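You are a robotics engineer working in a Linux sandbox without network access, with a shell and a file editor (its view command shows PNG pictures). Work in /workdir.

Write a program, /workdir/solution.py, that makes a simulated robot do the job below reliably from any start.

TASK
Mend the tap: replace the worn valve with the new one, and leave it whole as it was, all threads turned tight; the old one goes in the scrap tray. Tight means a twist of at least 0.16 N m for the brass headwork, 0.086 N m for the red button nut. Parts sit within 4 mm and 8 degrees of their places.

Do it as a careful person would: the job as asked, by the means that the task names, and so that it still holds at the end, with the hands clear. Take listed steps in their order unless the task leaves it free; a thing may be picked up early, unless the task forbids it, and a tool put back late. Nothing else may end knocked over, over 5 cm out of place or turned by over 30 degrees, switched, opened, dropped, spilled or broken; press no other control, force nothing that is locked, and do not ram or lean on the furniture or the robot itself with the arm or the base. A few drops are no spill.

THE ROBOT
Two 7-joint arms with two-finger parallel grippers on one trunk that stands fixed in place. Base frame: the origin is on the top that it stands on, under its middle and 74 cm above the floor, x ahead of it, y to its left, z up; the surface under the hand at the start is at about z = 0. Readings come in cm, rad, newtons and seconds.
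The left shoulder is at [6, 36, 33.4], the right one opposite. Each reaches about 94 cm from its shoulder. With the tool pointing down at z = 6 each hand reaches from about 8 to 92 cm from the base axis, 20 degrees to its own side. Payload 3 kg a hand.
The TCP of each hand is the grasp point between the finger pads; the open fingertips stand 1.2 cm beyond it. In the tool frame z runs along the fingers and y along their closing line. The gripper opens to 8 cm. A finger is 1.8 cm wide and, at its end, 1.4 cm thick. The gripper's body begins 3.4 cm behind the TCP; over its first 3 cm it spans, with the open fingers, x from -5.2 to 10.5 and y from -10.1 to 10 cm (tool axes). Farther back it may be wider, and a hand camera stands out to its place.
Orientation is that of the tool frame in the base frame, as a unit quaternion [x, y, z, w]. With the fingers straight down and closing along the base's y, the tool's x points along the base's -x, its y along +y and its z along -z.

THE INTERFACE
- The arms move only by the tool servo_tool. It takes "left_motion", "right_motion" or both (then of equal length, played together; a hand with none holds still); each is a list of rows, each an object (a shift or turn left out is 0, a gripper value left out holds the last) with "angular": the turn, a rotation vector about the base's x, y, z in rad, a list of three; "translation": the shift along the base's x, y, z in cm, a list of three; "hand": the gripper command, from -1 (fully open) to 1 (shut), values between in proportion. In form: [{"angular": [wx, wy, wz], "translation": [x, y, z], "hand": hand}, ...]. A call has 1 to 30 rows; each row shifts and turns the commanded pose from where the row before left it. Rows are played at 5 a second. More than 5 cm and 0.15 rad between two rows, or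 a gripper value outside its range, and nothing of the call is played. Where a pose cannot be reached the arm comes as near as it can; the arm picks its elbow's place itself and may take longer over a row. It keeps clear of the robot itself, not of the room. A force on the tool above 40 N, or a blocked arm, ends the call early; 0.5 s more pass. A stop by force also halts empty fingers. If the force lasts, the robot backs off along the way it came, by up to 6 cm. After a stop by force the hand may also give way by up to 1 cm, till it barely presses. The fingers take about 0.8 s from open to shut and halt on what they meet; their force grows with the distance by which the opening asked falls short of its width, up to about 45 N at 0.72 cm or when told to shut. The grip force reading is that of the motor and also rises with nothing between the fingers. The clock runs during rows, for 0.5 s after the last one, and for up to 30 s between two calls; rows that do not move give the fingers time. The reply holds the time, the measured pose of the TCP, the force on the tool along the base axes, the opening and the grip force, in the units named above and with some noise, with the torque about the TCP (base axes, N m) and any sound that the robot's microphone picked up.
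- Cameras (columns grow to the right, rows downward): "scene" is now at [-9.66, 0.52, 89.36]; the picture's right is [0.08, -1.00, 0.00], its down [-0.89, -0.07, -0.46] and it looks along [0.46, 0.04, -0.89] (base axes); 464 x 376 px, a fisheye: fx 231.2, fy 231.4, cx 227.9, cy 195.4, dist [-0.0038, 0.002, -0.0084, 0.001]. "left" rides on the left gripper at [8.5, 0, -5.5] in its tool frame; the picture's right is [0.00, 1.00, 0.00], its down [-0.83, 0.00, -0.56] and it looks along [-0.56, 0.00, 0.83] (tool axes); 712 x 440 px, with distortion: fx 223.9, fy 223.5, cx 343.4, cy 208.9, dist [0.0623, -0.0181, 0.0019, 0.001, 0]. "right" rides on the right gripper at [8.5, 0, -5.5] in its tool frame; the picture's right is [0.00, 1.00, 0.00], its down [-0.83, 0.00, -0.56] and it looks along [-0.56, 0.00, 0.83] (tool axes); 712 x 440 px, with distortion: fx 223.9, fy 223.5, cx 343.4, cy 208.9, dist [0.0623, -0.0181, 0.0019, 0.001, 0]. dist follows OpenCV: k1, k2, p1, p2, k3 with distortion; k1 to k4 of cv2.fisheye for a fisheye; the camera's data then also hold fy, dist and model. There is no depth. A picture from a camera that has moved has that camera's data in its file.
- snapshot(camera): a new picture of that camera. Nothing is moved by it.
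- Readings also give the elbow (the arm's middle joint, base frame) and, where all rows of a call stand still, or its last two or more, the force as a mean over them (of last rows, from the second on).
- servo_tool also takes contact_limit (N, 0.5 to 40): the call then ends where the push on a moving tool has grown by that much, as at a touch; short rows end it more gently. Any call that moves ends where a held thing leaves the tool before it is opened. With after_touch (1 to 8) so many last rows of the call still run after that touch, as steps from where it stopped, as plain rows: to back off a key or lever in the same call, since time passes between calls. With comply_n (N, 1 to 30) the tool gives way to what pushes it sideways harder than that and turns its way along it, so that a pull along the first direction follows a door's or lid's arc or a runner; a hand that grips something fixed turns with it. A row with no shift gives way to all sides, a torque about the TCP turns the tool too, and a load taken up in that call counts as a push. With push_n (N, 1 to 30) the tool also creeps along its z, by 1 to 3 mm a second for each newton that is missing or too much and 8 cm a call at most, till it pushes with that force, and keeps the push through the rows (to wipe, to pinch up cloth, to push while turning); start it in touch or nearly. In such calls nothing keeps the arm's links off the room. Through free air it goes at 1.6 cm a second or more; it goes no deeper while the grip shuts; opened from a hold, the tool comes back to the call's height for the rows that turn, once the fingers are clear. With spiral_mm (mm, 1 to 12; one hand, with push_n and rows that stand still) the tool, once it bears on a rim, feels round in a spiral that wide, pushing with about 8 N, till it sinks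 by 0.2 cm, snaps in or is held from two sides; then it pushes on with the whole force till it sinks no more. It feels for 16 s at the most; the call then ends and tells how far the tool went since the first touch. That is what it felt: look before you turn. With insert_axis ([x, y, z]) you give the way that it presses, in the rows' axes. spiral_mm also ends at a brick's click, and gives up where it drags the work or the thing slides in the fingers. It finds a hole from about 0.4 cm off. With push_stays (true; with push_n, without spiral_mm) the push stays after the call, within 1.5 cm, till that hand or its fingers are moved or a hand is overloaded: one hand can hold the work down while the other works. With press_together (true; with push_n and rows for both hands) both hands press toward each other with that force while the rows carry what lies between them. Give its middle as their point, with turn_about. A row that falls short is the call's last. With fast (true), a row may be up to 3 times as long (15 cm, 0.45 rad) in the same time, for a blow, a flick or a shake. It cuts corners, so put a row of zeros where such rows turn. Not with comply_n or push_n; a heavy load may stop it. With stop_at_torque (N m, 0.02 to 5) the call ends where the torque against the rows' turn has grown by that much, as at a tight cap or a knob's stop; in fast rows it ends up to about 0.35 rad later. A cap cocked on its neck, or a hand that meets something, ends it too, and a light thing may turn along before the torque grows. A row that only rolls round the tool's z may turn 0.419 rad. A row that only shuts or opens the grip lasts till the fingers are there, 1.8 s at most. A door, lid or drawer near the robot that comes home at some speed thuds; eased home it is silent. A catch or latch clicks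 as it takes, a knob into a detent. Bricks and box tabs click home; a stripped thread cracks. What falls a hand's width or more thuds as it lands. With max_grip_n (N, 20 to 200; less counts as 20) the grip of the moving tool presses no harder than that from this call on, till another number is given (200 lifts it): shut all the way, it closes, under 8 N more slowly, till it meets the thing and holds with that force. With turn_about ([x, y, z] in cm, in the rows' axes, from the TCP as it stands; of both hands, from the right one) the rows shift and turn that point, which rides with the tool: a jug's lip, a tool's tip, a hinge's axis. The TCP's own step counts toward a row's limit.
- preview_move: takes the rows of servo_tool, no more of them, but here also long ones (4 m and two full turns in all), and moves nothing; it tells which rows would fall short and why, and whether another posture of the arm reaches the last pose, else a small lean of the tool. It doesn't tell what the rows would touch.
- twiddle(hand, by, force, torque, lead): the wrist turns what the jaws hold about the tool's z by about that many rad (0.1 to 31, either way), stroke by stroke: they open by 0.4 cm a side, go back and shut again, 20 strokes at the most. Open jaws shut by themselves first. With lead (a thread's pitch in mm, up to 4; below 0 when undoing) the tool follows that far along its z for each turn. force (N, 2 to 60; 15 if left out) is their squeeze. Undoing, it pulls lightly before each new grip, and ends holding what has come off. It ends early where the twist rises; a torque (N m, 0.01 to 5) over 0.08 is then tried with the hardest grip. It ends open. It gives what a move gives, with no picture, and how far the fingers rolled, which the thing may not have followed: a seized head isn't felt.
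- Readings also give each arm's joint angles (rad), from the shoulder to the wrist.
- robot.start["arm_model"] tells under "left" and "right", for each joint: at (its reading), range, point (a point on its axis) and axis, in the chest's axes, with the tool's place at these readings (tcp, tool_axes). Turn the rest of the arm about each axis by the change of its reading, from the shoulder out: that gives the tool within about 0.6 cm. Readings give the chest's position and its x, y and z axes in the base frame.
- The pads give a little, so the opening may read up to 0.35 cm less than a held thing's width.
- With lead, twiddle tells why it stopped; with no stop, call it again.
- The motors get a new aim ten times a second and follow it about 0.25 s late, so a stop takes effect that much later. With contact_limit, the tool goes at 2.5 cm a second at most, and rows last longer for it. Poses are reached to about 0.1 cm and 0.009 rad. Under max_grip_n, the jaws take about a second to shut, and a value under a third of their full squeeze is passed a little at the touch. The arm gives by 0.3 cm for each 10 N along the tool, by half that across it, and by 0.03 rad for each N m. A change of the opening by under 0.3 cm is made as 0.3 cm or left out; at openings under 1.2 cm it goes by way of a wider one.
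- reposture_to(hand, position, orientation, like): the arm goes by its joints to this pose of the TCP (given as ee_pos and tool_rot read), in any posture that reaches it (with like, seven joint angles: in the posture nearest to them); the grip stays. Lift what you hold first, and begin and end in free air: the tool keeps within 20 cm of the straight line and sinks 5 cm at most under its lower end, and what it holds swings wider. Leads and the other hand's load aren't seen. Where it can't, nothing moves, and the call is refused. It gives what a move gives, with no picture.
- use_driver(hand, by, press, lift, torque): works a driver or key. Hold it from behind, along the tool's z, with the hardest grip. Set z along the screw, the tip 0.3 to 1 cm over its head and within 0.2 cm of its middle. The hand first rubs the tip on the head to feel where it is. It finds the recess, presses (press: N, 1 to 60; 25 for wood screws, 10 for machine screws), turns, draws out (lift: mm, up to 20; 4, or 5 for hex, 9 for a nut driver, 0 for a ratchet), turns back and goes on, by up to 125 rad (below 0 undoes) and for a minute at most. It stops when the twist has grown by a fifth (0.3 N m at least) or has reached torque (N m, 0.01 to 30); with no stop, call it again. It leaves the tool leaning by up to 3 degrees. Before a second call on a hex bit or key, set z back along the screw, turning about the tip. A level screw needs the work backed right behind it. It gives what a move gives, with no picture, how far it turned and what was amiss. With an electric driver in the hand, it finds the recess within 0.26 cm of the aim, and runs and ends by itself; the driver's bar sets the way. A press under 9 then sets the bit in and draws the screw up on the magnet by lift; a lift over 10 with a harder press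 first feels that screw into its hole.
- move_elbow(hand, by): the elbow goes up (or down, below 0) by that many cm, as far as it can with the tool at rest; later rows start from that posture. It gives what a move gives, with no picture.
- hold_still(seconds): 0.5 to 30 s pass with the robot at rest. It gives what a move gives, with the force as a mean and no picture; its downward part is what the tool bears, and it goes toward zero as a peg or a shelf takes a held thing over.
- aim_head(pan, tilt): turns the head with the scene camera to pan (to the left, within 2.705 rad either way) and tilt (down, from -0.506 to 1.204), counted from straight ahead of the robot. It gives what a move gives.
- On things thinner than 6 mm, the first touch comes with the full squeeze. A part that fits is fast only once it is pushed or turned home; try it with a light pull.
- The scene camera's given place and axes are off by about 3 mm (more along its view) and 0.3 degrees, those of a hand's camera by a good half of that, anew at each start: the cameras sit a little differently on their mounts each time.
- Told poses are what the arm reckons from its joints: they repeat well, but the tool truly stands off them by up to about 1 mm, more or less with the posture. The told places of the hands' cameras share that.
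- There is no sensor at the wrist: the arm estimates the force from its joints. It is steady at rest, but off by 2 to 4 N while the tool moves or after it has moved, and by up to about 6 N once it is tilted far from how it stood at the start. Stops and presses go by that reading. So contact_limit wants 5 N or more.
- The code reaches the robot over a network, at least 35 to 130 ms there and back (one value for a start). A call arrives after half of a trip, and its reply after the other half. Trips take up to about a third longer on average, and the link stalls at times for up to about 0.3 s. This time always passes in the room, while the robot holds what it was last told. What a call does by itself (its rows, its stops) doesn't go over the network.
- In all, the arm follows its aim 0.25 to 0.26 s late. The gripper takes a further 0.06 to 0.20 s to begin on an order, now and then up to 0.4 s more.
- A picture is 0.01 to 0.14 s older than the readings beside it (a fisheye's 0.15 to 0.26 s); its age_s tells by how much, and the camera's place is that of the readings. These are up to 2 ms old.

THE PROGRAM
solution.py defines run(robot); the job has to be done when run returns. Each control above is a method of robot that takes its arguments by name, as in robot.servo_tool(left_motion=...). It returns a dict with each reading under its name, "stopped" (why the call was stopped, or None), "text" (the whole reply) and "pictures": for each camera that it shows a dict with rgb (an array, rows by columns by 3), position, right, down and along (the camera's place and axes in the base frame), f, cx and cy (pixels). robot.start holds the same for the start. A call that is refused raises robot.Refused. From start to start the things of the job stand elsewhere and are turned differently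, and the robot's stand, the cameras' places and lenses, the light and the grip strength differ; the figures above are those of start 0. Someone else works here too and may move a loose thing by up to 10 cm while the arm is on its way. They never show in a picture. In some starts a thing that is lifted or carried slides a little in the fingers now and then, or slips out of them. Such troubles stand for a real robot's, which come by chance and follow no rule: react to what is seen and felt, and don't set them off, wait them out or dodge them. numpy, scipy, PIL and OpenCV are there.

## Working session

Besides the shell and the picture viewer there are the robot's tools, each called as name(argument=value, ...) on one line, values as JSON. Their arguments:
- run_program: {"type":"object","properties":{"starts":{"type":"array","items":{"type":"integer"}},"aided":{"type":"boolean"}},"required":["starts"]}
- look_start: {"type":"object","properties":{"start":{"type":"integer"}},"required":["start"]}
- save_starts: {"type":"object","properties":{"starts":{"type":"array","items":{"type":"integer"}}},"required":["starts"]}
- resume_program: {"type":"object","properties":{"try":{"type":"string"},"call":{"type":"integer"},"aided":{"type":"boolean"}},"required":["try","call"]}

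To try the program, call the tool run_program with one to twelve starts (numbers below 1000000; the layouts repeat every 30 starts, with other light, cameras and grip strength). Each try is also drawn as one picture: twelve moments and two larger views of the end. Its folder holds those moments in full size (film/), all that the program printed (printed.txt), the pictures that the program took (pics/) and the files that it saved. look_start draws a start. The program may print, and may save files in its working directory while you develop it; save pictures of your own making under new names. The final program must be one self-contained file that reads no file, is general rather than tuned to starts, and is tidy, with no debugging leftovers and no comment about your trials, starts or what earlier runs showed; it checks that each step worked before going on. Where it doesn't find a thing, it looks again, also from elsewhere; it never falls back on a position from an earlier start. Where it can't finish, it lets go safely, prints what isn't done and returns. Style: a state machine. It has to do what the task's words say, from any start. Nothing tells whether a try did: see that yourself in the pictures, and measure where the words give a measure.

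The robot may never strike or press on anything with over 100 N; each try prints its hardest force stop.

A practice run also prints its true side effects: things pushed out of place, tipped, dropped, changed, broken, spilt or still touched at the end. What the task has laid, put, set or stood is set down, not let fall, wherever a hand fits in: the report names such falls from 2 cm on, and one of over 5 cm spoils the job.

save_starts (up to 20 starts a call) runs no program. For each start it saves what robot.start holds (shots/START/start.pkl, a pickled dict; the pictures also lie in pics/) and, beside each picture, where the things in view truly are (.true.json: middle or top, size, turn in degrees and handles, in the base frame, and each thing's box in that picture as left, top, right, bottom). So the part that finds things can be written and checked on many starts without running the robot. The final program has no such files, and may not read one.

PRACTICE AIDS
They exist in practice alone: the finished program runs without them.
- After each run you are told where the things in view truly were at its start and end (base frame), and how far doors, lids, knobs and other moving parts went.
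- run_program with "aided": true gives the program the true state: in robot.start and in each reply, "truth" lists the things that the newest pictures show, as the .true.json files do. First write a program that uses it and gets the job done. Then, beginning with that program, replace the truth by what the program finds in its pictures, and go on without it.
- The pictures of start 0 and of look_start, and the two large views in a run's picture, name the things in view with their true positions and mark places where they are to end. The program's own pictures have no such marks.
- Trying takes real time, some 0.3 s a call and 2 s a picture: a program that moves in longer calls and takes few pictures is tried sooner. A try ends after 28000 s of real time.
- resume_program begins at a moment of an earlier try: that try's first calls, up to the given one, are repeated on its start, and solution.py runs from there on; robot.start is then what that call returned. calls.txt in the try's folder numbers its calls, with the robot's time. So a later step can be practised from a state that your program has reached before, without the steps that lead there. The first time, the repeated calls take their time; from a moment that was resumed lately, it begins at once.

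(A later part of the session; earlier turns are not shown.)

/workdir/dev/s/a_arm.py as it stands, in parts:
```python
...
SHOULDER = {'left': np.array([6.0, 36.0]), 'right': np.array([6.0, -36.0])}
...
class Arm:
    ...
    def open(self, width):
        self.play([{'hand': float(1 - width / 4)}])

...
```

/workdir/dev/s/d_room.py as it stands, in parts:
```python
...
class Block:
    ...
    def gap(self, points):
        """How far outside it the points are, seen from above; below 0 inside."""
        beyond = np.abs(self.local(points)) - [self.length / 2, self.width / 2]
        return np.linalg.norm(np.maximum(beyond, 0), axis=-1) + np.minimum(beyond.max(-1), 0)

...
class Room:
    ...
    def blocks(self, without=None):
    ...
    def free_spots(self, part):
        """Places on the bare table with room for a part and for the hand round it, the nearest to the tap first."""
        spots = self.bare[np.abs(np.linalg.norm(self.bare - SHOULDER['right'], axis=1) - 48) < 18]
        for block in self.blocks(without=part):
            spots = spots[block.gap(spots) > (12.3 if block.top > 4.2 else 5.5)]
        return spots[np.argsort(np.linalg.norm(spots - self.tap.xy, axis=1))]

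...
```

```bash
                self.surveyed.append(self.look().picture)
            views = self.survey_views()[-3:]
            button = find_button(views, [35, 5], 35)
            tap = button and locate(views, PLATE, Place(point(button.xy, PLATE_TOP)), 0.8, np.arange(0, TURN, 0.04))
            if tap and tap.score > 0.2:
                self.room.tap = replace(tap, middle=point(button.xy, PLATE_TOP))
                self.room.see_rest(views)
                return self.aim
        raise Trouble('the tap is not to be seen')

    def aim(self):
        """Look at the red button from all round, for the tap's axis and the camera's error; then find the rest."""
        room = self.room
        sightings = [(view, find_button([view], room.tap.xy, 2.5)) for view in self.survey_views()]
        for yaw, ahead, z in ((0.0, 5, 21), (1.6, 0, 19.5), (3.15, 5, 21), (3.15, 0, 19.5)):
            self.fly(Pose(point(room.tap.xy + ahead * heading(yaw), z), yaw))
            view = self.look()
            sightings.append((view, find_button([view], room.tap.xy, 2.5)))
        if sum(button is not None for _, button in sightings[-4:]) < 3:
            raise Trouble('its red top does not show from near by')
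        room.tap.middle[:2], self.error = fit_camera([(view, button) for view, button in sightings if button])
        views = self.survey_views()
        room.see_rest(views)
        if not (room.see_tray(views, [35, 0], 45) or room.see_tray(self.tour(SPARE_STATIONS), [35, 0], 45)):
            raise Trouble('the scrap tray is not to be seen')
        near = (room.board or room.tap).xy
        middle, _ = patch(views, BRASS, point(near, 1.2), 10 if room.board else 30, 1.8)
        room.loose[NEW_VALVE] = Place(point(middle, 2.5))
        return self.choose

    def choose(self):
        """Decide which part is next."""
        room = self.room
        self.ease_elbow()
        if self.unseen:
            self.part = self.unseen[0]
            return self.find
        if len(room.stack) > self.sound:
            self.part = room.stack[-1]
            return self.take
        if not room.in_tray(WORN_VALVE) or self.sound < len(MENDED):
            self.part = MENDED[self.sound] if room.in_tray(WORN_VALVE) else WORN_VALVE
            return self.find
        return self.finish

    def take(self):
        """Put the fingers round the top part on the tap, and grip it unless it has to be unscrewed."""
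        room, arm, part = self.room, self.arm, self.part
        yaw = self.near_yaw(arm.pose.yaw, room.tap.xy)
        if part is HANDLE:
            handle = self.see_on_tap()
            if self.handle_yaw is None:
                self.handle_yaw = handle.yaw - room.tap.yaw
            yaw = self.near_yaw(handle.yaw + QUARTER / 2, room.tap.xy, QUARTER)
        elif part.turns:
            yaw = arm.yaw_range(room.tap.xy)[0]
        foot = self.reach_round(yaw)
        if part.turns:
            return lambda: self.unscrew(foot)
        self.grip(part.width)
        self.come_off(foot)
        return self.set_down

    def unscrew(self, foot):
        """Undo the part stroke by stroke till it comes away. The grips also tell where the tap's axis is."""
        room, arm, part = self.room, self.arm, self.part
        low, high = arm.yaw_range(room.tap.xy)
        stroke, grips = high - low, []
        left = TURN * (part.turns if foot < part.seat + 0.2 else 0)
        for count in range(2 * math.ceil(TURN * part.turns / stroke)):
            self.grip(part.width, FULL if count == 0 or left < -TURN else LIGHT)
            grips.append(Pose(arm.measured, arm.pose.yaw))
            if count == 0:
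                self.turn(low + 0.5, step=0.1)
            self.turn(high, rise=part.pitch * np.clip(left, 0, stroke) / TURN)
            grips.append(Pose(arm.measured, arm.pose.yaw))
            self.centre_tap(grips)
            left -= stroke
            if left < 2.0 and self.comes_away():
                self.come_off(part.mouth + arm.measured[2] - grips[-1].pos[2])
                return self.set_down
            arm.open(part.opening)
            self.go(Pose(point(room.tap.xy, arm.pose.pos[2]), high))
            self.turn(low)
        raise Trouble('it does not come off its thread')

    def set_down(self):
        """Stand the held part, as upright as can be, on a free spot; the worn valve goes in the scrap tray."""
        room, arm, part, hold = self.room, self.arm, self.part, self.hold
        if part is WORN_VALVE:
            self.hover(self.first_in_reach(self.set_down_poses()))
            if not room.see_tray([self.look()], room.tray.xy, 18):
                raise Trouble('the scrap tray does not show')
        pose = self.first_in_reach(self.set_down_poses())
        upright = hold.place(pose).tilt < 0.1
        clear = room.lowest(pose, hold.width)
        self.fly(pose.at(pose.pos[2] + 1.5))
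        if not self.touch(max(pose.pos[2] - 0.8, clear - 0.2)) and clear < pose.pos[2] - 0.5:
            raise Trouble('there is nothing to stand it on')
        self.check_hold()
        room.loose[part] = hold.place(pose)
        self.let_go(min(hold.width + 1.6, 8.0))
        if part is WORN_VALVE or not upright:
            self.unseen.append(part)
        return self.choose

    def find(self):
        """See where and how the part lies: where it was last known to be, or else wherever it has got to."""
        room, part = self.room, self.part
        last = room.loose.pop(part, None)
        place = self.examine(last.xy) if last else None
        if place is None:
            print(f'{part.name}: looking for it')
            place = self.search(last.xy if last else room.tap.xy)
        room.loose[part] = place
        if part in self.unseen:
            self.unseen.remove(part)
            if part not in MENDED[self.sound:][:1] or len(room.stack) > self.sound or not room.in_tray(WORN_VALVE):
                return self.choose
        return self.choose if part is WORN_VALVE and room.in_tray(part) else self.pick

    def pick(self):
        """Grip the part where it lies. A round one is gripped a second time, crosswise, which centres it."""
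        room, arm, part = self.room, self.arm, self.part
        place = room.loose[part]
        width = part.width if place.tilt == 0 else part.side_grip[1]
        opening = part.opening if place.tilt == 0 else min(width + 1.8, 8.0)
        pose = self.first_in_reach(self.pick_poses(place, opening))
        self.fly(pose, opening)
        self.grip(width)
        crosswise = self.crosswise(pose, opening) if place.tilt == 0 else None
        if crosswise and arm.reaches([crosswise]):
            arm.open(opening)
            self.turn(crosswise.yaw)
            self.grip(width)
        if part is HANDLE and place.tilt == 0:
            place = replace(place, yaw=arm.pose.yaw + QUARTER / 2)
        self.hold = Hold.of(part, replace(place, middle=place.middle + point(arm.pose.pos - pose.pos, 0)), arm.pose, width)
        del room.loose[part]
        self.lift()
        fits = part is not WORN_VALVE and place.tilt == 0 and (pose.lean == 0 or part is NEW_VALVE)
        return self.fit if fits else self.set_down

    def fit(self):
        """Lower the held part onto the tap by feel."""
        room, arm, part, hold = self.room, self.arm, self.part, self.hold
        self.hover(self.first_in_reach(self.fit_poses()))
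        self.check_tap()
        pose = self.first_in_reach(self.fit_poses())
        self.fly(pose.at(pose.pos[2] + part.entry - part.mouth + 0.5))
        for spirals_left in (2, 1, 0):
            self.touch(pose.pos[2] - 0.5)
            self.check_hold()
            if arm.measured[2] < pose.pos[2] + 0.3:
                break
            if not spirals_left:
                raise Trouble('it does not go home')
            arm.play([{}] * 3, push_n=8, spiral_mm=3, insert_axis=[0, 0, -1])
            arm.adopt()
        if part.turns:
            return self.screw
        room.stack.append(part)
        self.let_go(part.opening)
        return self.check

    def screw(self):
        """Start the thread under a light push, and run the part down to a little short of its seat."""
        room, arm, part = self.room, self.arm, self.part
        low, high = arm.yaw_range(room.tap.xy)
        left = TURN * part.turns - (arm.pose.yaw - low) - 1.0
        self.turn(low, push_n=4)
        if self.comes_away():
            raise Trouble('its thread does not take')
        room.stack.append(part)
        self.hold, grips = None, []
        while left > 0.3:
            arm.open(part.opening)
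            self.go(Pose(point(room.tap.xy, arm.pose.pos[2]), low))
            self.turn(high)
            self.grip(part.width)
            grips.append(Pose(arm.measured, arm.pose.yaw))
            low = high - min(left, high - low)
            self.turn(low, rise=-part.pitch * (high - low) / TURN)
            grips.append(Pose(arm.measured, arm.pose.yaw))
            left -= high - low
        arm.open(part.opening)
        return self.tighten

    def tighten(self):
        """Turn the part till the wrist feels the twist that is called for."""
        room, arm, part = self.room, self.arm, self.part
        yaw = float(np.mean(arm.yaw_range(room.tap.xy)))
        for _ in range(part.turns + 1):
            self.reach_round(yaw)
            arm.use(self.robot.twiddle, by=TURN, force=25, torque=part.torque, lead=10 * part.pitch)
            if 'twist' in (arm.reading['stopped'] or ''):
                arm.open(part.opening)
                return self.check
        raise Trouble('it does not get tight')

    def check(self):
        """Feel whether the part sits at its height."""
        room, part = self.room, self.part
        foot = self.feel(self.arm.pose.yaw)
        if foot is None:
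            room.stack.remove(part)
            self.unseen.append(part)
            raise Trouble('it is not on the tap')
        if foot > part.seat + 0.25:
            raise Trouble('it sits too high')
        if part is HEADWORK:
            self.square_yaw = self.see_on_tap().yaw - room.tap.yaw
        self.sound += 1
        if self.sound == len(MENDED):
            self.unseen.append(WORN_VALVE)
        return self.choose

    def recover(self):
        """Get clear, and take stock: of the part in the hand, of the tap, and of a part that has fallen."""
        room, arm, part = self.room, self.arm, self.part
        arm.adopt()
        if self.hold and self.still_held():
            self.lift()
            return self.set_down
        fell, self.hold = self.hold is not None, None
        if fell:
            self.unseen.insert(0, part)
        fell_on_tap = fell and distance(arm.pose.pos, room.tap.xy) < 4 and part not in room.stack
        if fell and not fell_on_tap:
            room.loose[part] = Place(point(arm.pose.pos, 0))
        self.let_go(max(arm.width, part.opening))
        self.hover(Pose(room.tap.middle, self.near_yaw(arm.pose.yaw, room.tap.xy)))
        self.check_tap()
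        if fell_on_tap and self.feel(arm.pose.yaw) is not None:
            self.unseen.remove(part)
            room.stack.append(part)
        return self.choose

    def give_up(self):
        """Put down what is held, and get clear."""
        if self.hold and self.still_held():
            self.lift()
            self.set_down()
        elif self.room.tray:
            self.let_go(max(self.arm.width, self.part.opening))
        return self.finish if self.room.tray else None

    def finish(self):
        self.fly(STATIONS[1], 8.0)

    # ---- Moving ----------------------------------------------------------------------------------

    def go(self, pose, **options):
        if not self.arm.move(pose, **options):
            raise Trouble(self.arm.reading['stopped'])

    def turn(self, yaw, **options):
        if not self.arm.roll(yaw, **options):
            raise Trouble(self.arm.reading['stopped'])

    def near_yaw(self, yaw, xy, period=0.01):
        """The yaw in the wrist's range that is nearest to the hand's own, and the same as yaw after a period."""
        low, high = self.arm.yaw_range(xy)
        middle = np.clip(self.arm.pose.yaw, low + 0.3 + period / 2, high - 0.3 - period / 2)
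        return float(middle + wrap(yaw - middle, period))

    def yaws(self, xy, first=0.0, step=math.pi / 12):
        """The yaws in the wrist's range that are whole steps from the first, the nearest to the hand's own first."""
        low, high = self.arm.yaw_range(xy)
        return sorted(np.arange(low + (first - low) % step, high, step), key=lambda yaw: abs(yaw - self.arm.pose.yaw))

    def flight_level(self, pose):
        """The level at which the hand and its load can get over the pose from where they are."""
        start = self.arm.pose
        floor = TUB_TOP if distance(start.pos, pose.pos) > 10 else LOOSE_TOP
        return 0.7 + max(self.room.lowest(on_way, 8.0, floor, margin=1.2, hold=self.hold)
                         for on_way in [start, *start.way_to(pose, 14)])

    def first_in_reach(self, poses):
        for pose in poses:
            start, level = self.arm.pose, max(self.flight_level(pose), pose.pos[2])
            over = start.at(max(level, start.pos[2]))
            if self.arm.reaches([over, *over.way_to(pose.at(level), 4), pose.at(pose.pos[2] - 0.3)]):
                return pose
        raise Trouble('the hand cannot get there')

    def hover(self, pose, opening=None):
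        """Rise, and fly till the hand is over the pose."""
        arm = self.arm
        if distance(arm.pose.pos, pose.pos) + abs(arm.pose.yaw - pose.yaw) + abs(arm.pose.lean - pose.lean) > 0.6:
            level = self.flight_level(pose)
            if arm.pose.pos[2] < level:
                self.go(arm.pose.at(level))
            if abs(pose.yaw - arm.pose.yaw) > 1.2 and arm.pose.lean == 0 and distance(arm.pose.pos, self.room.tap.xy) < 6:
                self.turn(float(np.clip(pose.yaw, *arm.yaw_range(arm.pose.pos))))
            self.go(pose.at(max(level, pose.pos[2])), width=opening)
        else:
            self.go(pose.at(max(arm.pose.pos[2], pose.pos[2])), width=opening)
        if opening is not None and abs(arm.width - opening) > 0.3:
            arm.open(opening)
        self.check_hold()

    def fly(self, pose, opening=None):
        """Go to a pose from above. Where anything may be in the way, the hand sinks slowly and stops at a touch."""
        arm = self.arm
        self.hover(pose, opening)
        safe = max(pose.pos[2], self.room.lowest(pose, arm.width, LOOSE_TOP, hold=self.hold))
        if arm.pose.pos[2] > safe + 0.05:
            self.go(pose.at(safe))
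        if arm.pose.pos[2] > pose.pos[2] + 0.05:
            self.go(pose, step=0.5, contact_limit=9)

    def touch(self, z):
        """Lower the hand to z or till it meets something. Tells whether it met something."""
        arm, pose, rot = self.arm, self.arm.pose, self.arm.rot
        if z > pose.pos[2] - 0.02 or arm.move(pose.at(z), step=0.15, contact_limit=6):
            return False
        arm.pose, arm.rot = pose.at(arm.measured[2]), rot
        return True

    def lift(self):
        self.go(self.arm.pose.at(self.arm.pose.pos[2] + 1.5), step=0.5)
        self.check_hold()

    def let_go(self, opening):
        arm = self.arm
        arm.move(arm.pose.at(arm.pose.pos[2] + 0.03))
        self.hold = None
        arm.open(opening)
        clear = self.room.lowest(arm.pose, opening, LOOSE_TOP) + 0.3
        if clear > arm.pose.pos[2]:
            self.go(arm.pose.at(clear), step=2.0)

    def ease_elbow(self):
        """Bring the elbow back up, where much rolling has let it drift aside."""
        arm = self.arm
        if abs(arm.joints[2]) > 0.55:
            self.fly(Pose(np.array([38.0, -10, 28]), self.near_yaw(arm.pose.yaw, np.array([38.0, -10]))))
            bearing = arm.bearing(arm.pose.pos)
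            like = arm.joints * [0, 1, 0, 1, 0, 1, 0] + [bearing, 0, 0, 0, 0, 0, bearing - arm.pose.yaw]
            arm.use(self.robot.reposture_to, position=arm.pose.pos.tolist(), orientation=arm.pose.rot.as_quat().tolist(), like=like.tolist())

    # ---- Holding and feeling ---------------------------------------------------------------------

    def grip(self, width, force=LIGHT):
        self.arm.shut(force)
        if not -0.33 < self.arm.width - width < 0.45:
            raise Trouble('it is not between the fingers')

    def still_held(self):
        return self.arm.width > self.hold.width - 0.33

    def check_hold(self):
        if self.hold and not self.still_held():
            raise Trouble('it has slipped out of the fingers')

    def comes_away(self):
        """Whether the gripped part follows a light pull."""
        arm, pose, before = self.arm, self.arm.pose, self.arm.measured[2]
        arm.move(pose.at(before + 0.4), step=0.1, contact_limit=8)
        if arm.measured[2] - before > 0.22:
            return True
        self.go(pose.at(before + 0.02))
        return False

    def come_off(self, foot):
        """Lift the gripped part, whose foot is at that level, off the tap."""
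        arm, part = self.arm, self.part
        self.hold = Hold.of(part, Place(point(arm.pose.pos, foot + part.shape.height / 2)), arm.pose, part.width)
        self.room.stack.remove(part)
        self.lift()

    def feel(self, yaw):
        """The level of the part's foot on the tap, by a touch on its shoulder; None if it is not there."""
        part = self.part
        height, opening = part.shoulder
        seated = Pose(point(self.room.tap.xy, part.seat + height + TIP), yaw)
        self.hover(seated, opening)
        if not self.arm.move(seated.at(min(self.arm.pose.pos[2], seated.pos[2] + part.mouth - part.seat + 0.6)), step=0.4, contact_limit=7):
            return self.arm.measured[2] - TIP - height
        return self.arm.measured[2] - TIP - height if self.touch(seated.pos[2] - 0.5) else None

    def reach_round(self, yaw):
        """Put the open fingers round the part on the tap. Tells the level of its foot."""
        arm, part = self.arm, self.part
        self.hover(Pose(self.room.tap.middle, yaw))
        self.check_tap()
        foot = self.feel(yaw)
        if foot is None:
            self.room.stack.remove(part)
            self.unseen.append(part)
            raise Trouble('it is not on the tap')
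        foot = part.seat if foot < part.seat + 0.12 else foot
        self.go(Pose(point(self.room.tap.xy, arm.pose.pos[2] + 0.2), yaw))
        arm.open(part.opening)
        self.go(arm.pose.at(foot + part.grip), step=0.4, contact_limit=9)
        return foot

    def centre_tap(self, grips):
        """Each grip centres the hand on the tap's axis along its closing line; the pictures are put right to match."""
        closing = np.array([heading(grip.yaw + QUARTER) for grip in grips])
        offsets = [line @ (grip.pos[:2] - self.room.tap.xy) for line, grip in zip(closing, grips)]
        shift = np.linalg.lstsq(closing, offsets, rcond=0.2)[0]
        self.room.tap.middle[:2] += shift
        self.error[6:] += shift

    # ---- Choosing poses --------------------------------------------------------------------------

    def crosswise(self, pose, opening):
        """A clear pose at right angles to a straight grip on a round part, or None."""
        low, high = self.arm.yaw_range(pose.pos)
        for turn in (QUARTER, -QUARTER):
            other = replace(pose, yaw=pose.yaw + turn)
            if self.part is not HANDLE and pose.lean == 0 and low < other.yaw < high and all(
                    self.room.lowest(on_way, opening, without=self.part) <= pose.pos[2] for on_way in pose.way_to(other, 5)):
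                return other
        return None

    def pick_poses(self, place, opening):
        """Clear poses to grip the part in, the best first. A fallen part is taken with the hand leaning
        against the turn that will stand it up."""
        room, part, shape = self.room, self.part, self.part.shape
        ranked = []
        if place.tilt == 0:
            target = place.middle + [0, 0, part.grip - shape.height / 2]
            yaws = self.yaws(target, place.yaw + QUARTER / 2, QUARTER) if part is HANDLE else self.yaws(target, step=math.pi / 8)
            choices = [(yaw, lean, 10 * abs(lean)) for yaw, lean in product(yaws, (0.0, -0.2, -0.35, -0.5, -0.65))]
        else:
            target = place.put(np.array([0, 0, part.side_grip[0] - shape.height / 2]))
            step = math.pi if place.tilt < math.pi else QUARTER if part is HANDLE else math.pi / 6
            choices = []
            for yaw, lean in product(self.yaws(target, place.yaw, step), np.arange(-0.9, 0.6, 0.07)):
                forward = math.cos(yaw - place.yaw) > 0 if place.tilt < math.pi else lean < 0
                choices.append((yaw, lean, 10 * (lean + 0.9 if forward else 0.55 - lean)))
        for yaw, lean, cost in choices:
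            pose = Pose(target, yaw, lean)
            pose = pose.at(max(target[2], place.middle[2] - shape.rest(place.tilt) + 0.12 + TIP * math.cos(lean) + 0.9 * abs(math.sin(lean))))
            margins = [margin for margin in (0.3, 0.0, -0.3) if room.lowest(pose, opening, margin=margin, without=part) <= pose.pos[2]]
            if margins:
                single = place.tilt == 0 and not self.crosswise(pose, opening)
                ranked.append((cost - 4 * margins[0] + single + 0.1 * abs(yaw - self.arm.pose.yaw), pose))
        return [pose for _, pose in sorted(ranked, key=lambda entry: entry[0])]

    def set_down_poses(self):
        """Clear poses in which the held part stands on a free spot, those that leave it most upright first."""
        room, hold, arm = self.room, self.hold, self.arm
        if self.part is WORN_VALVE:
            outward = heading(arm.bearing(room.tray.xy))
            spots, floor = [room.tray.xy + out * outward for out in (1.5, 3.0, -1.5)], TRAY_FLOOR
        else:
            spots, floor = room.free_spots(self.part)[self.troubles[self.part]::12][:6], 0.0
        leans = sorted(np.round(np.arange(-1.5, 0.95, 0.05), 2) + 0.0, key=lambda lean: hold.place(Pose(np.zeros(3), 0.0, lean)).tilt)
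        for lean, spot in product(leans, spots):
            for yaw in self.yaws(spot, arm.pose.yaw, math.pi / 6):
                pose = hold.pose(spot, floor, yaw, lean)
                if room.lowest(pose, min(hold.width + 1.6, 8.0)) <= pose.pos[2] + (0.05 if abs(lean) < 0.3 else 0.6):
                    yield pose

    def fit_poses(self):
        """Poses in which the held part stands on the tap, turned as it should be."""
        room, arm, part, hold = self.room, self.arm, self.part, self.hold
        high = arm.yaw_range(room.tap.xy)[1]
        if part is HANDLE:
            yaws = [self.near_yaw(room.tap.yaw + self.square_yaw - hold.spin, room.tap.xy, QUARTER)]
        elif part is HEADWORK:
            yaws = [high - 0.2 - (high - 0.2 - room.tap.yaw - self.handle_yaw + hold.spin) % QUARTER]
        else:
            yaws = [high - 0.8] if part.turns else [self.near_yaw(arm.pose.yaw, room.tap.xy), *self.yaws(room.tap.xy)]
        return [hold.pose(room.tap.xy, part.mouth, yaw, arm.pose.lean) for yaw in yaws]

    # ---- Looking ---------------------------------------------------------------------------------

    def look(self):
        return View(self.robot.snapshot(camera='right')['pictures']['right'], self.error)

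    def survey_views(self):
        return [View(picture, self.error) for picture in self.surveyed]

    def tour(self, stations):
        views = []
        for station in stations:
            self.fly(station, 8.0)
            views.append(self.look())
        return views

    def look_at(self, xy, floor, shy_of=()):
        """A near view of the part at xy; with shy_of, a slanting one from another side than those yaws."""
        def poses():
            for lean, ahead in [(0.0, 6.0), (0.0, 0.0), (-0.3, 0.0), (-0.6, 0.0)][bool(shy_of):]:
                for yaw in self.yaws(xy, self.arm.pose.yaw, math.pi / 6):
                    if all(abs(wrap(yaw - other)) > 1.8 for other in shy_of):
                        height = self.part.shape.height
                        pose = Pose(point(xy, floor + height / 2) - orientation(yaw, lean).apply([ahead, 0, 7.5 + height / 5]), yaw, lean)
                        lowest = self.room.lowest(pose, 8.0, LOOSE_TOP) + 0.1
                        if lowest < pose.pos[2] + 6:
                            yield pose.at(max(pose.pos[2], lowest))

        self.fly(self.first_in_reach(poses()), 8.0)
        return self.look()

    def see_on_tap(self):
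        room, part = self.room, self.part
        place = find_part([self.look_at(room.tap.xy, part.seat)], part.shape, room.tap.xy, [part.seat], 0.5, tilts=[0.0])
        if place.score < 0.25:
            raise Trouble('it does not show on the tap')
        return place

    def check_tap(self):
        """From over the tap: see that its plate is where it was, and follow it if it has been moved."""
        room, view = self.room, self.look()
        tap = locate([view], PLATE, room.tap, 0.5, [room.tap.yaw], cell=0.1)
        if tap.score < 0.3:
            tap = locate([view], PLATE, room.tap, 12, room.tap.yaw + np.arange(-0.8, 0.8, 0.03), cell=0.15)
        if tap.score > 0.3 and distance(tap.xy, room.tap.xy) > 0.35:
            room.tap = tap

    def examine(self, xy):
        """The part's place if it lies near xy, or None. Unless it plainly stands upright it is seen from three sides."""
        room, shape = self.room, self.part.shape
        views = [self.look_at(xy, room.levels(xy)[-1])]
        yaws = [self.arm.pose.yaw]
        place = find_part(views, shape, xy, room.levels(xy), 2.5)
        if place.score > 0.3 and (place.tilt > 0 or place.score < 0.5):
            for _ in range(2):
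                try:
                    views.append(self.look_at(place.xy, room.levels(place.xy)[-1], yaws))
                    yaws.append(self.arm.pose.yaw)
                except Trouble:
                    break
        place = find_part(views, shape, place.xy, room.levels(place.xy), 1.0)
        return place if place.score > 0.36 and room.could_lie_at(place.xy, self.part, views[0]) else None

    def search(self, near):
        """Look over the table for the part: first for what has changed since the survey, then for anything small."""
        room, part, tried = self.room, self.part, []
        for stations, earlier in ((STATIONS, self.survey_views()), (SPARE_STATIONS, [None] * 3)):
            views = self.tour(stations)
            room.see_tray(views, room.tray.xy, 18)
            places = []
            for view, before in zip(views, earlier):
                spots = [xy for xy in oddities(view, before, point(near, 0.6), 45) if room.could_lie_at(xy, part, view)]
                places += [find_part([view], part.shape, xy, room.levels(xy)[-1:], part.shape.span - 1, 0.1) for xy in spots[:8]]
            for place in sorted(places, key=lambda place: 0.003 * distance(place.xy, near) - place.score):
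                if place.score > 0.25 and len(tried) < 12 and all(distance(place.xy, xy) > 2 for xy in tried):
                    tried.append(place.xy)
                    try:
                        found = self.examine(place.xy)
                    except Trouble:
                        continue
                    if found:
                        return found
        self.troubles[part] += PATIENCE // 2
        raise Trouble('it is nowhere to be seen')


def run(robot):
    Job(robot).run()
E
cat > s/z_dev.py <<'E'


# ---- development harness ----
import pickle, time, traceback
LOG = open('log.txt', 'w')
def log(*a):
    print(*a, file=LOG); LOG.flush()
def r2(v, n=2): return np.round(np.asarray(v, float), n).tolist()
TRUE = {NUT: 'red button nut', HANDLE: 'cross handle', COLLAR: 'black spindle collar', COVER: 'bell cover', HEADWORK: 'brass headwork', NEW_VALVE: 'new valve', WORN_VALVE: 'worn valve'}

class Spy:
    def __init__(s, robot):
        s.r = robot; s.start = robot.start; s.Refused = robot.Refused; s.T = {}; s.n = 0; s.t = 0; s.job = None; s.state = ''; s.previews = 0
        s.note(robot.start)
    def note(s, rep):
        for t in rep.get('truth', []) or []: s.T[t['name']] = dict(t, seen=s.n)
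        s.t = rep.get('t', s.t)
    def snapshot(s, camera):
        rep = s.r.snapshot(camera=camera); s.n += 1; s.note(rep)
        pic = dict(rep['pictures'][camera]); ok, pic['rgb'] = cv2.imencode('.png', pic['rgb'])
        pickle.dump(dict(pic=pic, truth=rep.get('truth'), known=dict(s.T), error=s.job.error.copy(), tap=s.job.room.tap and (s.job.room.tap.middle.copy(), s.job.room.tap.yaw)), open('%03d_%s.pk' % (s.n, s.state), 'wb'))
        return rep
    def preview_move(s, **k):
        s.previews += 1; return s.r.preview_move(**k)
    def __getattr__(s, name):
        f = getattr(s.r, name)
        def call(**k):
            rep = f(**k); s.note(rep)
            rows = k.get('right_motion'); opts = {a: b for a, b in k.items() if 'motion' not in a}
            if 'left_motion' not in k:
                log('      . %6.1f' % rep['t'], name[:5], len(rows or []), [r['hand'] for r in rows or [] if 'hand' in r] or '', opts or '', r2(rep['right_ee_pos']), 'F', rep['right_wrist_force'], 'T', rep['right_ft_torque'][2], 'w', rep['right_grip_width'], 'q', r2(rep['right_joint angles'], 1), (rep['stopped'] or '')[:90], *[l for l in rep['text'].split('\n') if l.startswith(('fingers', 'strokes', 'sound', 'heard', 'the right tool'))])
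            return rep
        return call

def truth(spy, part):
    t = spy.T.get(TRUE[part])
    return '-' if not t else '%s yaw %s tilt %s%s' % (t['centre'], t['yaw'], t.get('tilt'), '' if t['seen'] == spy.n else ' (old)')
def show(p): return p and '%s yaw %d tilt %d score %.2f' % (r2(p.middle), math.degrees(p.yaw), math.degrees(p.tilt), p.score)

def spied(name, after=None):
    plain = getattr(Job, name)
    def state(self, *a, **k):
        spy = self.robot
        if after is None:
            spy.state = name + '_' + self.part.name.split()[-1]
            if name != 'choose': log('%6.1f' % spy.t, name.upper(), self.part.name, 'previews', spy.previews, 'cpu %.0f' % time.process_time())
        try: out = plain(self, *a, **k)
        except (Trouble, spy.Refused) as e:
            log('   TROUBLE in', name, ':', str(e)[:200]); raise
        if after: log('  ', name, after(self, out, *a))
        return out
    setattr(Job, name, state)
for _n in ('survey', 'aim', 'choose', 'take', 'unscrew', 'set_down', 'find', 'pick', 'fit', 'screw', 'tighten', 'check', 'recover', 'give_up', 'finish'): spied(_n)
spied('examine', lambda s, out, xy: '%s -> %s | true %s' % (r2(xy, 1), show(out), truth(s.robot, s.part)))
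spied('see_on_tap', lambda s, out: '%s | true %s' % (show(out), truth(s.robot, s.part)))
spied('feel', lambda s, out, yaw: 'foot-seat %s' % (out and round(out - s.part.seat, 2)))
spied('first_in_reach', lambda s, p, poses: '%s yaw %.2f lean %.2f' % (r2(p.pos), p.yaw, p.lean))
spied('check_tap', lambda s, out: '%s | true part %s' % (show(s.room.tap), truth(s.robot, s.part)))
spied('centre_tap', lambda s, out, g: '%s shift %s' % (r2(s.room.tap.xy), r2(s.error[6:])))
_locate = locate
def locate(views, shape, guess, reach, *a, **k):
    out = _locate(views, shape, guess, reach, *a, **k)
    if shape is not BUTTON: log('      locate', [n for n in ('PLATE', 'TRAY', 'BOARD', 'TUB', 'LEAFLET') if globals()[n] is shape][0], show(out))
    return out
_find_part = find_part
def find_part(views, *a, **k):
    out = _find_part(views, *a, **k); log('      find_part', len(views), show(out)); return out

def run(robot):
    spy = Spy(robot); job = spy.job = Job(spy)
    try: job.run()
    except Exception:
        log(traceback.format_exc()); print(traceback.format_exc()[-900:])
    log('END', spy.t, 'troubles', {p.name: n for p, n in job.troubles.items()})
E
cat > mk2.sh <<'E'
#!/bin/bash
cd /workdir/dev/s; cat a_arm.py b_see.py c_things.py d_room.py e_job.py "$@" > /workdir/solution.py; python3 -m py_compile /workdir/solution.py && wc -l /workdir/solution.py
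E
chmod +x mk2.sh; ./mk2.sh z_dev.py
cat > base.py <<'E'
import sys, time; sys.path.insert(0,'/workdir/dev')
for _f in ('a_arm','b_see','c_things','d_room','e_job'): exec(compile(open('/workdir/dev/s/%s.py'%_f).read(),_f,'exec'))
from pk import load, mont, proj, crop, glob
R='/workdir/runs/'
def r2(v,n=2): return np.round(np.asarray(v,float),n).tolist()
def show(p): return p and '%s yaw %d tilt %d score %.2f' % (r2(p.middle), math.degrees(p.yaw), math.degrees(p.tilt), p.score)
def overlay(view, outline, half=60, sc=2.2, gamma=0.7):
    u,v,_=view.pixels(outline); c=np.array([u.mean(),v.mean()])
    M=np.array([[sc,0,half*sc-c[0]*sc],[0,sc,half*sc-c[1]*sc]])
    im=cv2.warpAffine(view.picture['rgb'],M,(int(2*half*sc),)*2,flags=cv2.INTER_CUBIC); im=((im/255)**gamma*255).astype(np.uint8)
    for a,b in zip(u.mean(1),v.mean(1)):
        x,y=M@[a,b,1]; 
        if 0<=x<im.shape[1]-1 and 0<=y<im.shape[0]-1: im[int(round(y)),int(round(x))]=(0,255,0)
    return im
PARTS={'nut':NUT,'handle':HANDLE,'collar':COLLAR,'cover':COVER,'headwork':HEADWORK,'valve':NEW_VALVE}
TRUE={'nut': 'red button nut', 'handle': 'cross handle', 'collar': 'black spindle collar', 'cover': 'bell cover', 'headwork': 'brass headwork', 'valve': 'new valve', 'worn': 'worn valve'}
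E
cat > t_sur.py <<'E'
exec(open('/workdir/dev/base.py').read())
ims=[]
for r in sorted(glob.glob(R+'02[123]_start*')):
    D=[load(f) for f in sorted(glob.glob(r+'/*survey.pk'))]; K=D[-1]['known']; t0=time.time()
    V=[View(d['pic'],np.zeros(8)) for d in D]; room=Room()
    b=find_button(V,[35,5],35); tap=locate(V,PLATE,Place(point(b.xy,2.3)),0.8,np.arange(0,TURN,0.04)); room.tap=tap
    room.see_rest(V); ok=room.see_tray(V,[35,0],45)
    m,br=patch(V,BRASS,point(room.board.xy,1.2),10,1.8)
    e=lambda p,n: p and '%.2f/%.1f'%(p.score,distance(p.xy,K[n]['centre']))
    spots=[]
    for part in MENDED[:0:-1]:
        room.stack.remove(part); s=room.free_spots(part); room.loose[part]=Place(point(s[0],part.shape.height/2)); spots.append(round(distance(s[0],tap.xy)))
    print(r[14:],e(b,'red button nut'),e(tap,'red button nut'),e(room.tray,'scrap tray'),e(room.board,'spares board'),e(room.tub,'white washing tub'),e(room.leaflet,'tap leaflet'),'valve %.2f/%.1f'%(br,distance(m,K['new valve']['centre'])),spots,len(s),'%.1fs'%(time.time()-t0))
    G=np.stack(np.meshgrid(np.arange(80,-5,-0.35),np.arange(60,-60,-0.35),indexing='ij'),-1)
    H=np.max([b.height(G,0) for b in room.blocks()],0); im=np.dstack([np.clip(H*12+50*(H>0),0,255)]*3)
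    for q in room.bare: 
        i,j=int((80-q[0])/.35),int((60-q[1])/.35)
        if 0<=i<im.shape[0] and 0<=j<im.shape[1]: im[i,j]=(0,255,0)
    ims.append(im)
mont(ims[:12],4)
E
python3 t_sur.py
```

```text
1358 /workdir/solution.py
021_start14 0.52/0.4 0.62/0.2 0.41/0.2 0.56/0.4 0.52/0.3 0.35/9.2 valve 0.91/0.8 [17, 31, 35, 39, 39] 484 7.8s
022_start1 0.30/0.3 0.44/0.7 0.39/0.7 0.57/0.4 0.62/0.6 0.43/10.0 valve 0.93/0.4 [17, 31, 38, 39, 42] 536 8.1s
022_start10 0.78/0.4 0.60/0.6 0.55/0.8 0.73/0.2 0.43/1.1 0.56/9.5 valve 1.14/0.1 [16, 18, 19, 21, 25] 885 8.1s
022_start17 0.68/0.1 0.65/0.3 0.45/0.5 0.61/0.2 0.65/1.0 0.50/9.5 valve 0.92/0.1 [16, 18, 23, 37, 39] 393 7.5s
022_start23 0.30/0.0 0.32/0.2 0.38/0.4 0.51/0.1 0.71/0.6 0.57/9.6 valve 0.80/0.3 [16, 25, 31, 33, 36] 471 6.9s
022_start3 0.54/0.3 0.57/0.4 0.62/0.6 0.65/0.4 0.42/1.0 0.52/9.8 valve 0.82/0.4 [16, 19, 24, 39, 45] 642 7.0s
022_start7 0.59/0.5 0.44/0.9 0.38/0.7 0.55/0.7 0.63/0.3 0.40/10.1 valve 0.76/0.5 [16, 16, 33, 37, 39] 539 7.1s
023_start0 0.30/0.1 0.47/0.4 0.48/0.2 0.68/0.3 0.54/1.0 0.63/9.5 valve 1.48/0.1 [16, 16, 39, 43, 45] 538 7.3s
023_start2 0.40/0.1 0.52/0.4 0.49/0.8 0.57/0.3 0.49/1.0 0.41/9.7 valve 0.87/0.3 [16, 15, 16, 30, 35] 752 7.5s
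023_start26 0.87/0.2 0.61/0.2 0.71/0.2 0.58/0.2 0.39/0.6 0.35/9.3 valve 0.78/0.5 [16, 20, 23, 27, 32] 1075 7.7s
023_start28 0.60/0.2 0.52/0.5 0.55/0.1 0.60/0.4 0.41/1.0 0.52/9.7 valve 0.80/0.1 [16, 16, 19, 22, 24] 502 7.3s
023_start29 0.68/0.5 0.69/0.5 0.42/0.7 0.60/0.6 0.46/1.1 0.45/9.6 valve 0.81/0.2 [17, 21, 21, 21, 30] 725 7.7s
023_start8 0.54/0.3 0.59/0.6 0.45/0.5 0.55/0.4 0.47/1.3 0.35/9.9 valve 0.78/0.4 [16, 20, 30, 34, 36] 722 8.1s
```

View /tmp/m.png

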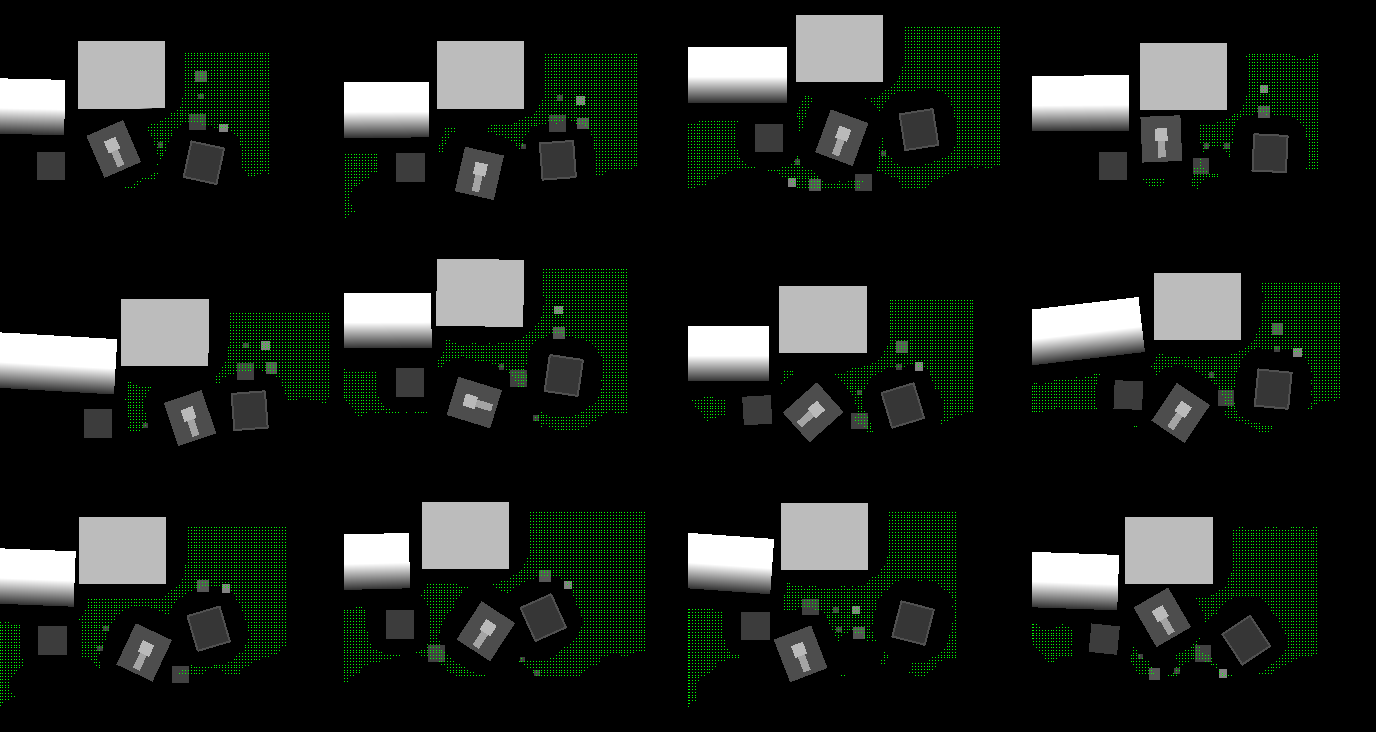

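```bash
cd /workdir/dev; python3 - <<'E'
s=open('s/d_room.py').read()
s=s.replace("""        for block in self.blocks(without=part):
            spots = spots[block.gap(spots) > (12.3 if block.top > 4.2 else 5.5)]""","""        for base in (np.zeros(2), SHOULDER['left']):
            spots = spots[np.linalg.norm(spots - base, axis=1) > 25]
        for block in self.blocks(without=part):
            spots = spots[block.gap(spots) > (10.5 if block.top > 4.2 else 3.2 + part.shape.radius)]""")
open('s/d_room.py','w').write(s)
E
./mk2.sh z_dev.py
```

```text
1360 /workdir/solution.py
```

run_program(starts=[33,44,40], aided=true)

```text
start 33: the program ran to its end; ended at 1204 s after 670 calls; force stops 0; side effects: none; picture: runs/025_start33/film.png
truly, at the start (base frame, cm): pillar tap middle [25.1, 14.5, 4.8], turned -17.0 degrees; new valve middle [27.7, 30.8, 1.7], turned 120.0 degrees; bell cover middle [25.5, 15.9, 11.0], turned -17.0 degrees; cross handle middle [25.5, 15.9, 14.4], turned -17.0 degrees; scrap top [34.6, -17.1, 0.4], turned -98.0 degrees; tap leaflet middle [53.5, 50.9, 13.3], turned -90.0 degrees; orange t-shirt middle [64.3, 13.9, 3.6], its own corners (two of the hem, then the upper outer ends) [[56.4, 13.5, 0.5], [63.6, 14.3, 0.5], [69.2, 4.1, 0.5], [58.8, 21.6, 0.5]], the middle of its top edge [72.7, 11.6, 0.9], 21% lying open; white washing tub middle [64.0, 13.0, 4.5], turned -90.0 degrees; scrap tray middle [34.6, -17.1, 1.3], turned -98.0 degrees
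truly, at the end (base frame, cm): pillar tap middle [25.1, 14.5, 4.8], turned -17.0 degrees; bell cover middle [25.6, 16.0, 11.0], turned -47.0 degrees; black spindle collar middle [25.6, 15.9, 13.1], turned 9.0 degrees; cross handle middle [25.5, 15.9, 14.4], turned -7.0 degrees; red button nut middle [25.5, 15.9, 15.6], turned -148.0 degrees; worn valve middle [36.2, -16.3, 2.1], turned -17.0 degrees; scrap top [34.6, -17.1, 0.4], turned -98.0 degrees; scrap tray middle [34.6, -17.1, 1.3], turned -98.0 degrees; tap leaflet middle [53.5, 50.9, 13.3], turned -90.0 degrees
brass headwork: it does not get tight
bell cover: it sits too high
worn valve: stopped in row 1 (right hand): the held thing left the tool; the commanded pose is now the measured one
worn valve: looking for it
The tap is mended and the worn valve is in the scrap tray.

start 44: the program ran to its end; ended at 654 s after 632 calls; force stops 0; side effects: none; picture: runs/025_start44/film.png
truly, at the start (base frame, cm): pillar tap middle [27.9, 20.2, 4.8], turned -66.0 degrees; bell cover middle [29.3, 20.8, 11.0], turned -66.0 degrees; black spindle collar middle [29.3, 20.8, 13.1], turned -66.0 degrees; cross handle middle [29.3, 20.8, 14.4], turned -66.0 degrees; red button nut middle [29.3, 20.8, 15.6], turned -66.0 degrees; scrap top [23.1, -11.4, 0.4], turned -102.0 degrees; tap leaflet middle [42.5, 58.7, 13.3], turned -91.0 degrees; orange t-shirt middle [54.3, 18.9, 3.6], its own corners (two of the hem, then the upper outer ends) [[46.4, 18.5, 0.5], [53.6, 19.3, 0.5], [59.2, 9.1, 0.5], [48.8, 26.6, 0.5]], the middle of its top edge [62.7, 16.6, 0.9], 21% lying open; white washing tub middle [54.0, 18.0, 4.5], turned -90.0 degrees; spares board middle [22.0, 42.0, 0.5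], turned -90.0 degrees
truly, at the end (base frame, cm): 
bell cover: stopped in row 10 (right hand): the held thing left the tool; the commanded pose is now the measured one
bell cover: looking for it
new valve: the hand cannot get there
new valve: looking for it
new valve: it is nowhere to be seen
new valve: looking for it
new valve: it is nowhere to be seen
Not done: the new valve is not fitted, the brass headwork is not fitted, the bell cover is not fitted, the spindle collar is not fitted, the cross handle is not fitted, the red button nut is not fitted

start 40: the program ran to its end; ended at 1206 s after 843 calls; force stops 0; side effects: none; picture: runs/025_start40/film.png
truly, at the start (base frame, cm): pillar tap middle [32.5, 6.6, 4.8], turned -110.0 degrees; bell cover middle [33.9, 6.1, 11.0], turned -110.0 degrees; cross handle middle [33.9, 6.1, 14.4], turned -110.0 degrees; scrap top [35.6, -20.7, 0.4], turned -81.0 degrees; tap leaflet middle [53.8, 47.0, 13.3], turned -90.0 degrees; orange t-shirt middle [64.3, 8.9, 3.6], its own corners (two of the hem, then the upper outer ends) [[56.4, 8.5, 0.5], [63.6, 9.3, 0.5], [69.2, -0.9, 0.5], [58.8, 16.6, 0.5]], the middle of its top edge [72.7, 6.6, 0.9], 21% lying open; white washing tub middle [64.0, 8.0, 4.5], turned -90.0 degrees; scrap tray middle [35.6, -20.7, 1.3], turned -81.0 degrees
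truly, at the end (base frame, cm): pillar tap middle [32.5, 6.6, 4.8], turned -110.0 degrees; bell cover middle [33.9, 6.0, 11.0], turned -170.0 degrees; black spindle collar middle [33.9, 6.0, 13.1], turned -114.0 degrees; cross handle middle [33.9, 6.0, 14.4], turned -120.0 degrees; brass headwork middle [33.9, 6.1, 12.3], turned -31.0 degrees; red button nut middle [48.8, -18.8, 0.6], turned 57.0 degrees; worn valve middle [37.2, -20.0, 2.1], turned -109.0 degrees; scrap top [35.6, -20.6, 0.4], turned -81.0 degrees; scrap tray middle [35.6, -20.6, 1.3], turned -81.0 degrees; tap leaflet middle [53.8, 47.0, 13.3], turned -90.0 degrees
red button nut: it is not between the fingers
red button nut: it is not on the tap
red button nut: looking for it
red button nut: its thread does not take
red button nut: its thread does not take
red button nut: its thread does not take
red button nut: its thread does not take
red button nut: its thread does not take
red button nut: its thread does not take
red button nut: its thread does not take
red button nut: its thread does not take
red button nut: its thread does not take
Not done: the red button nut is not fitted
```

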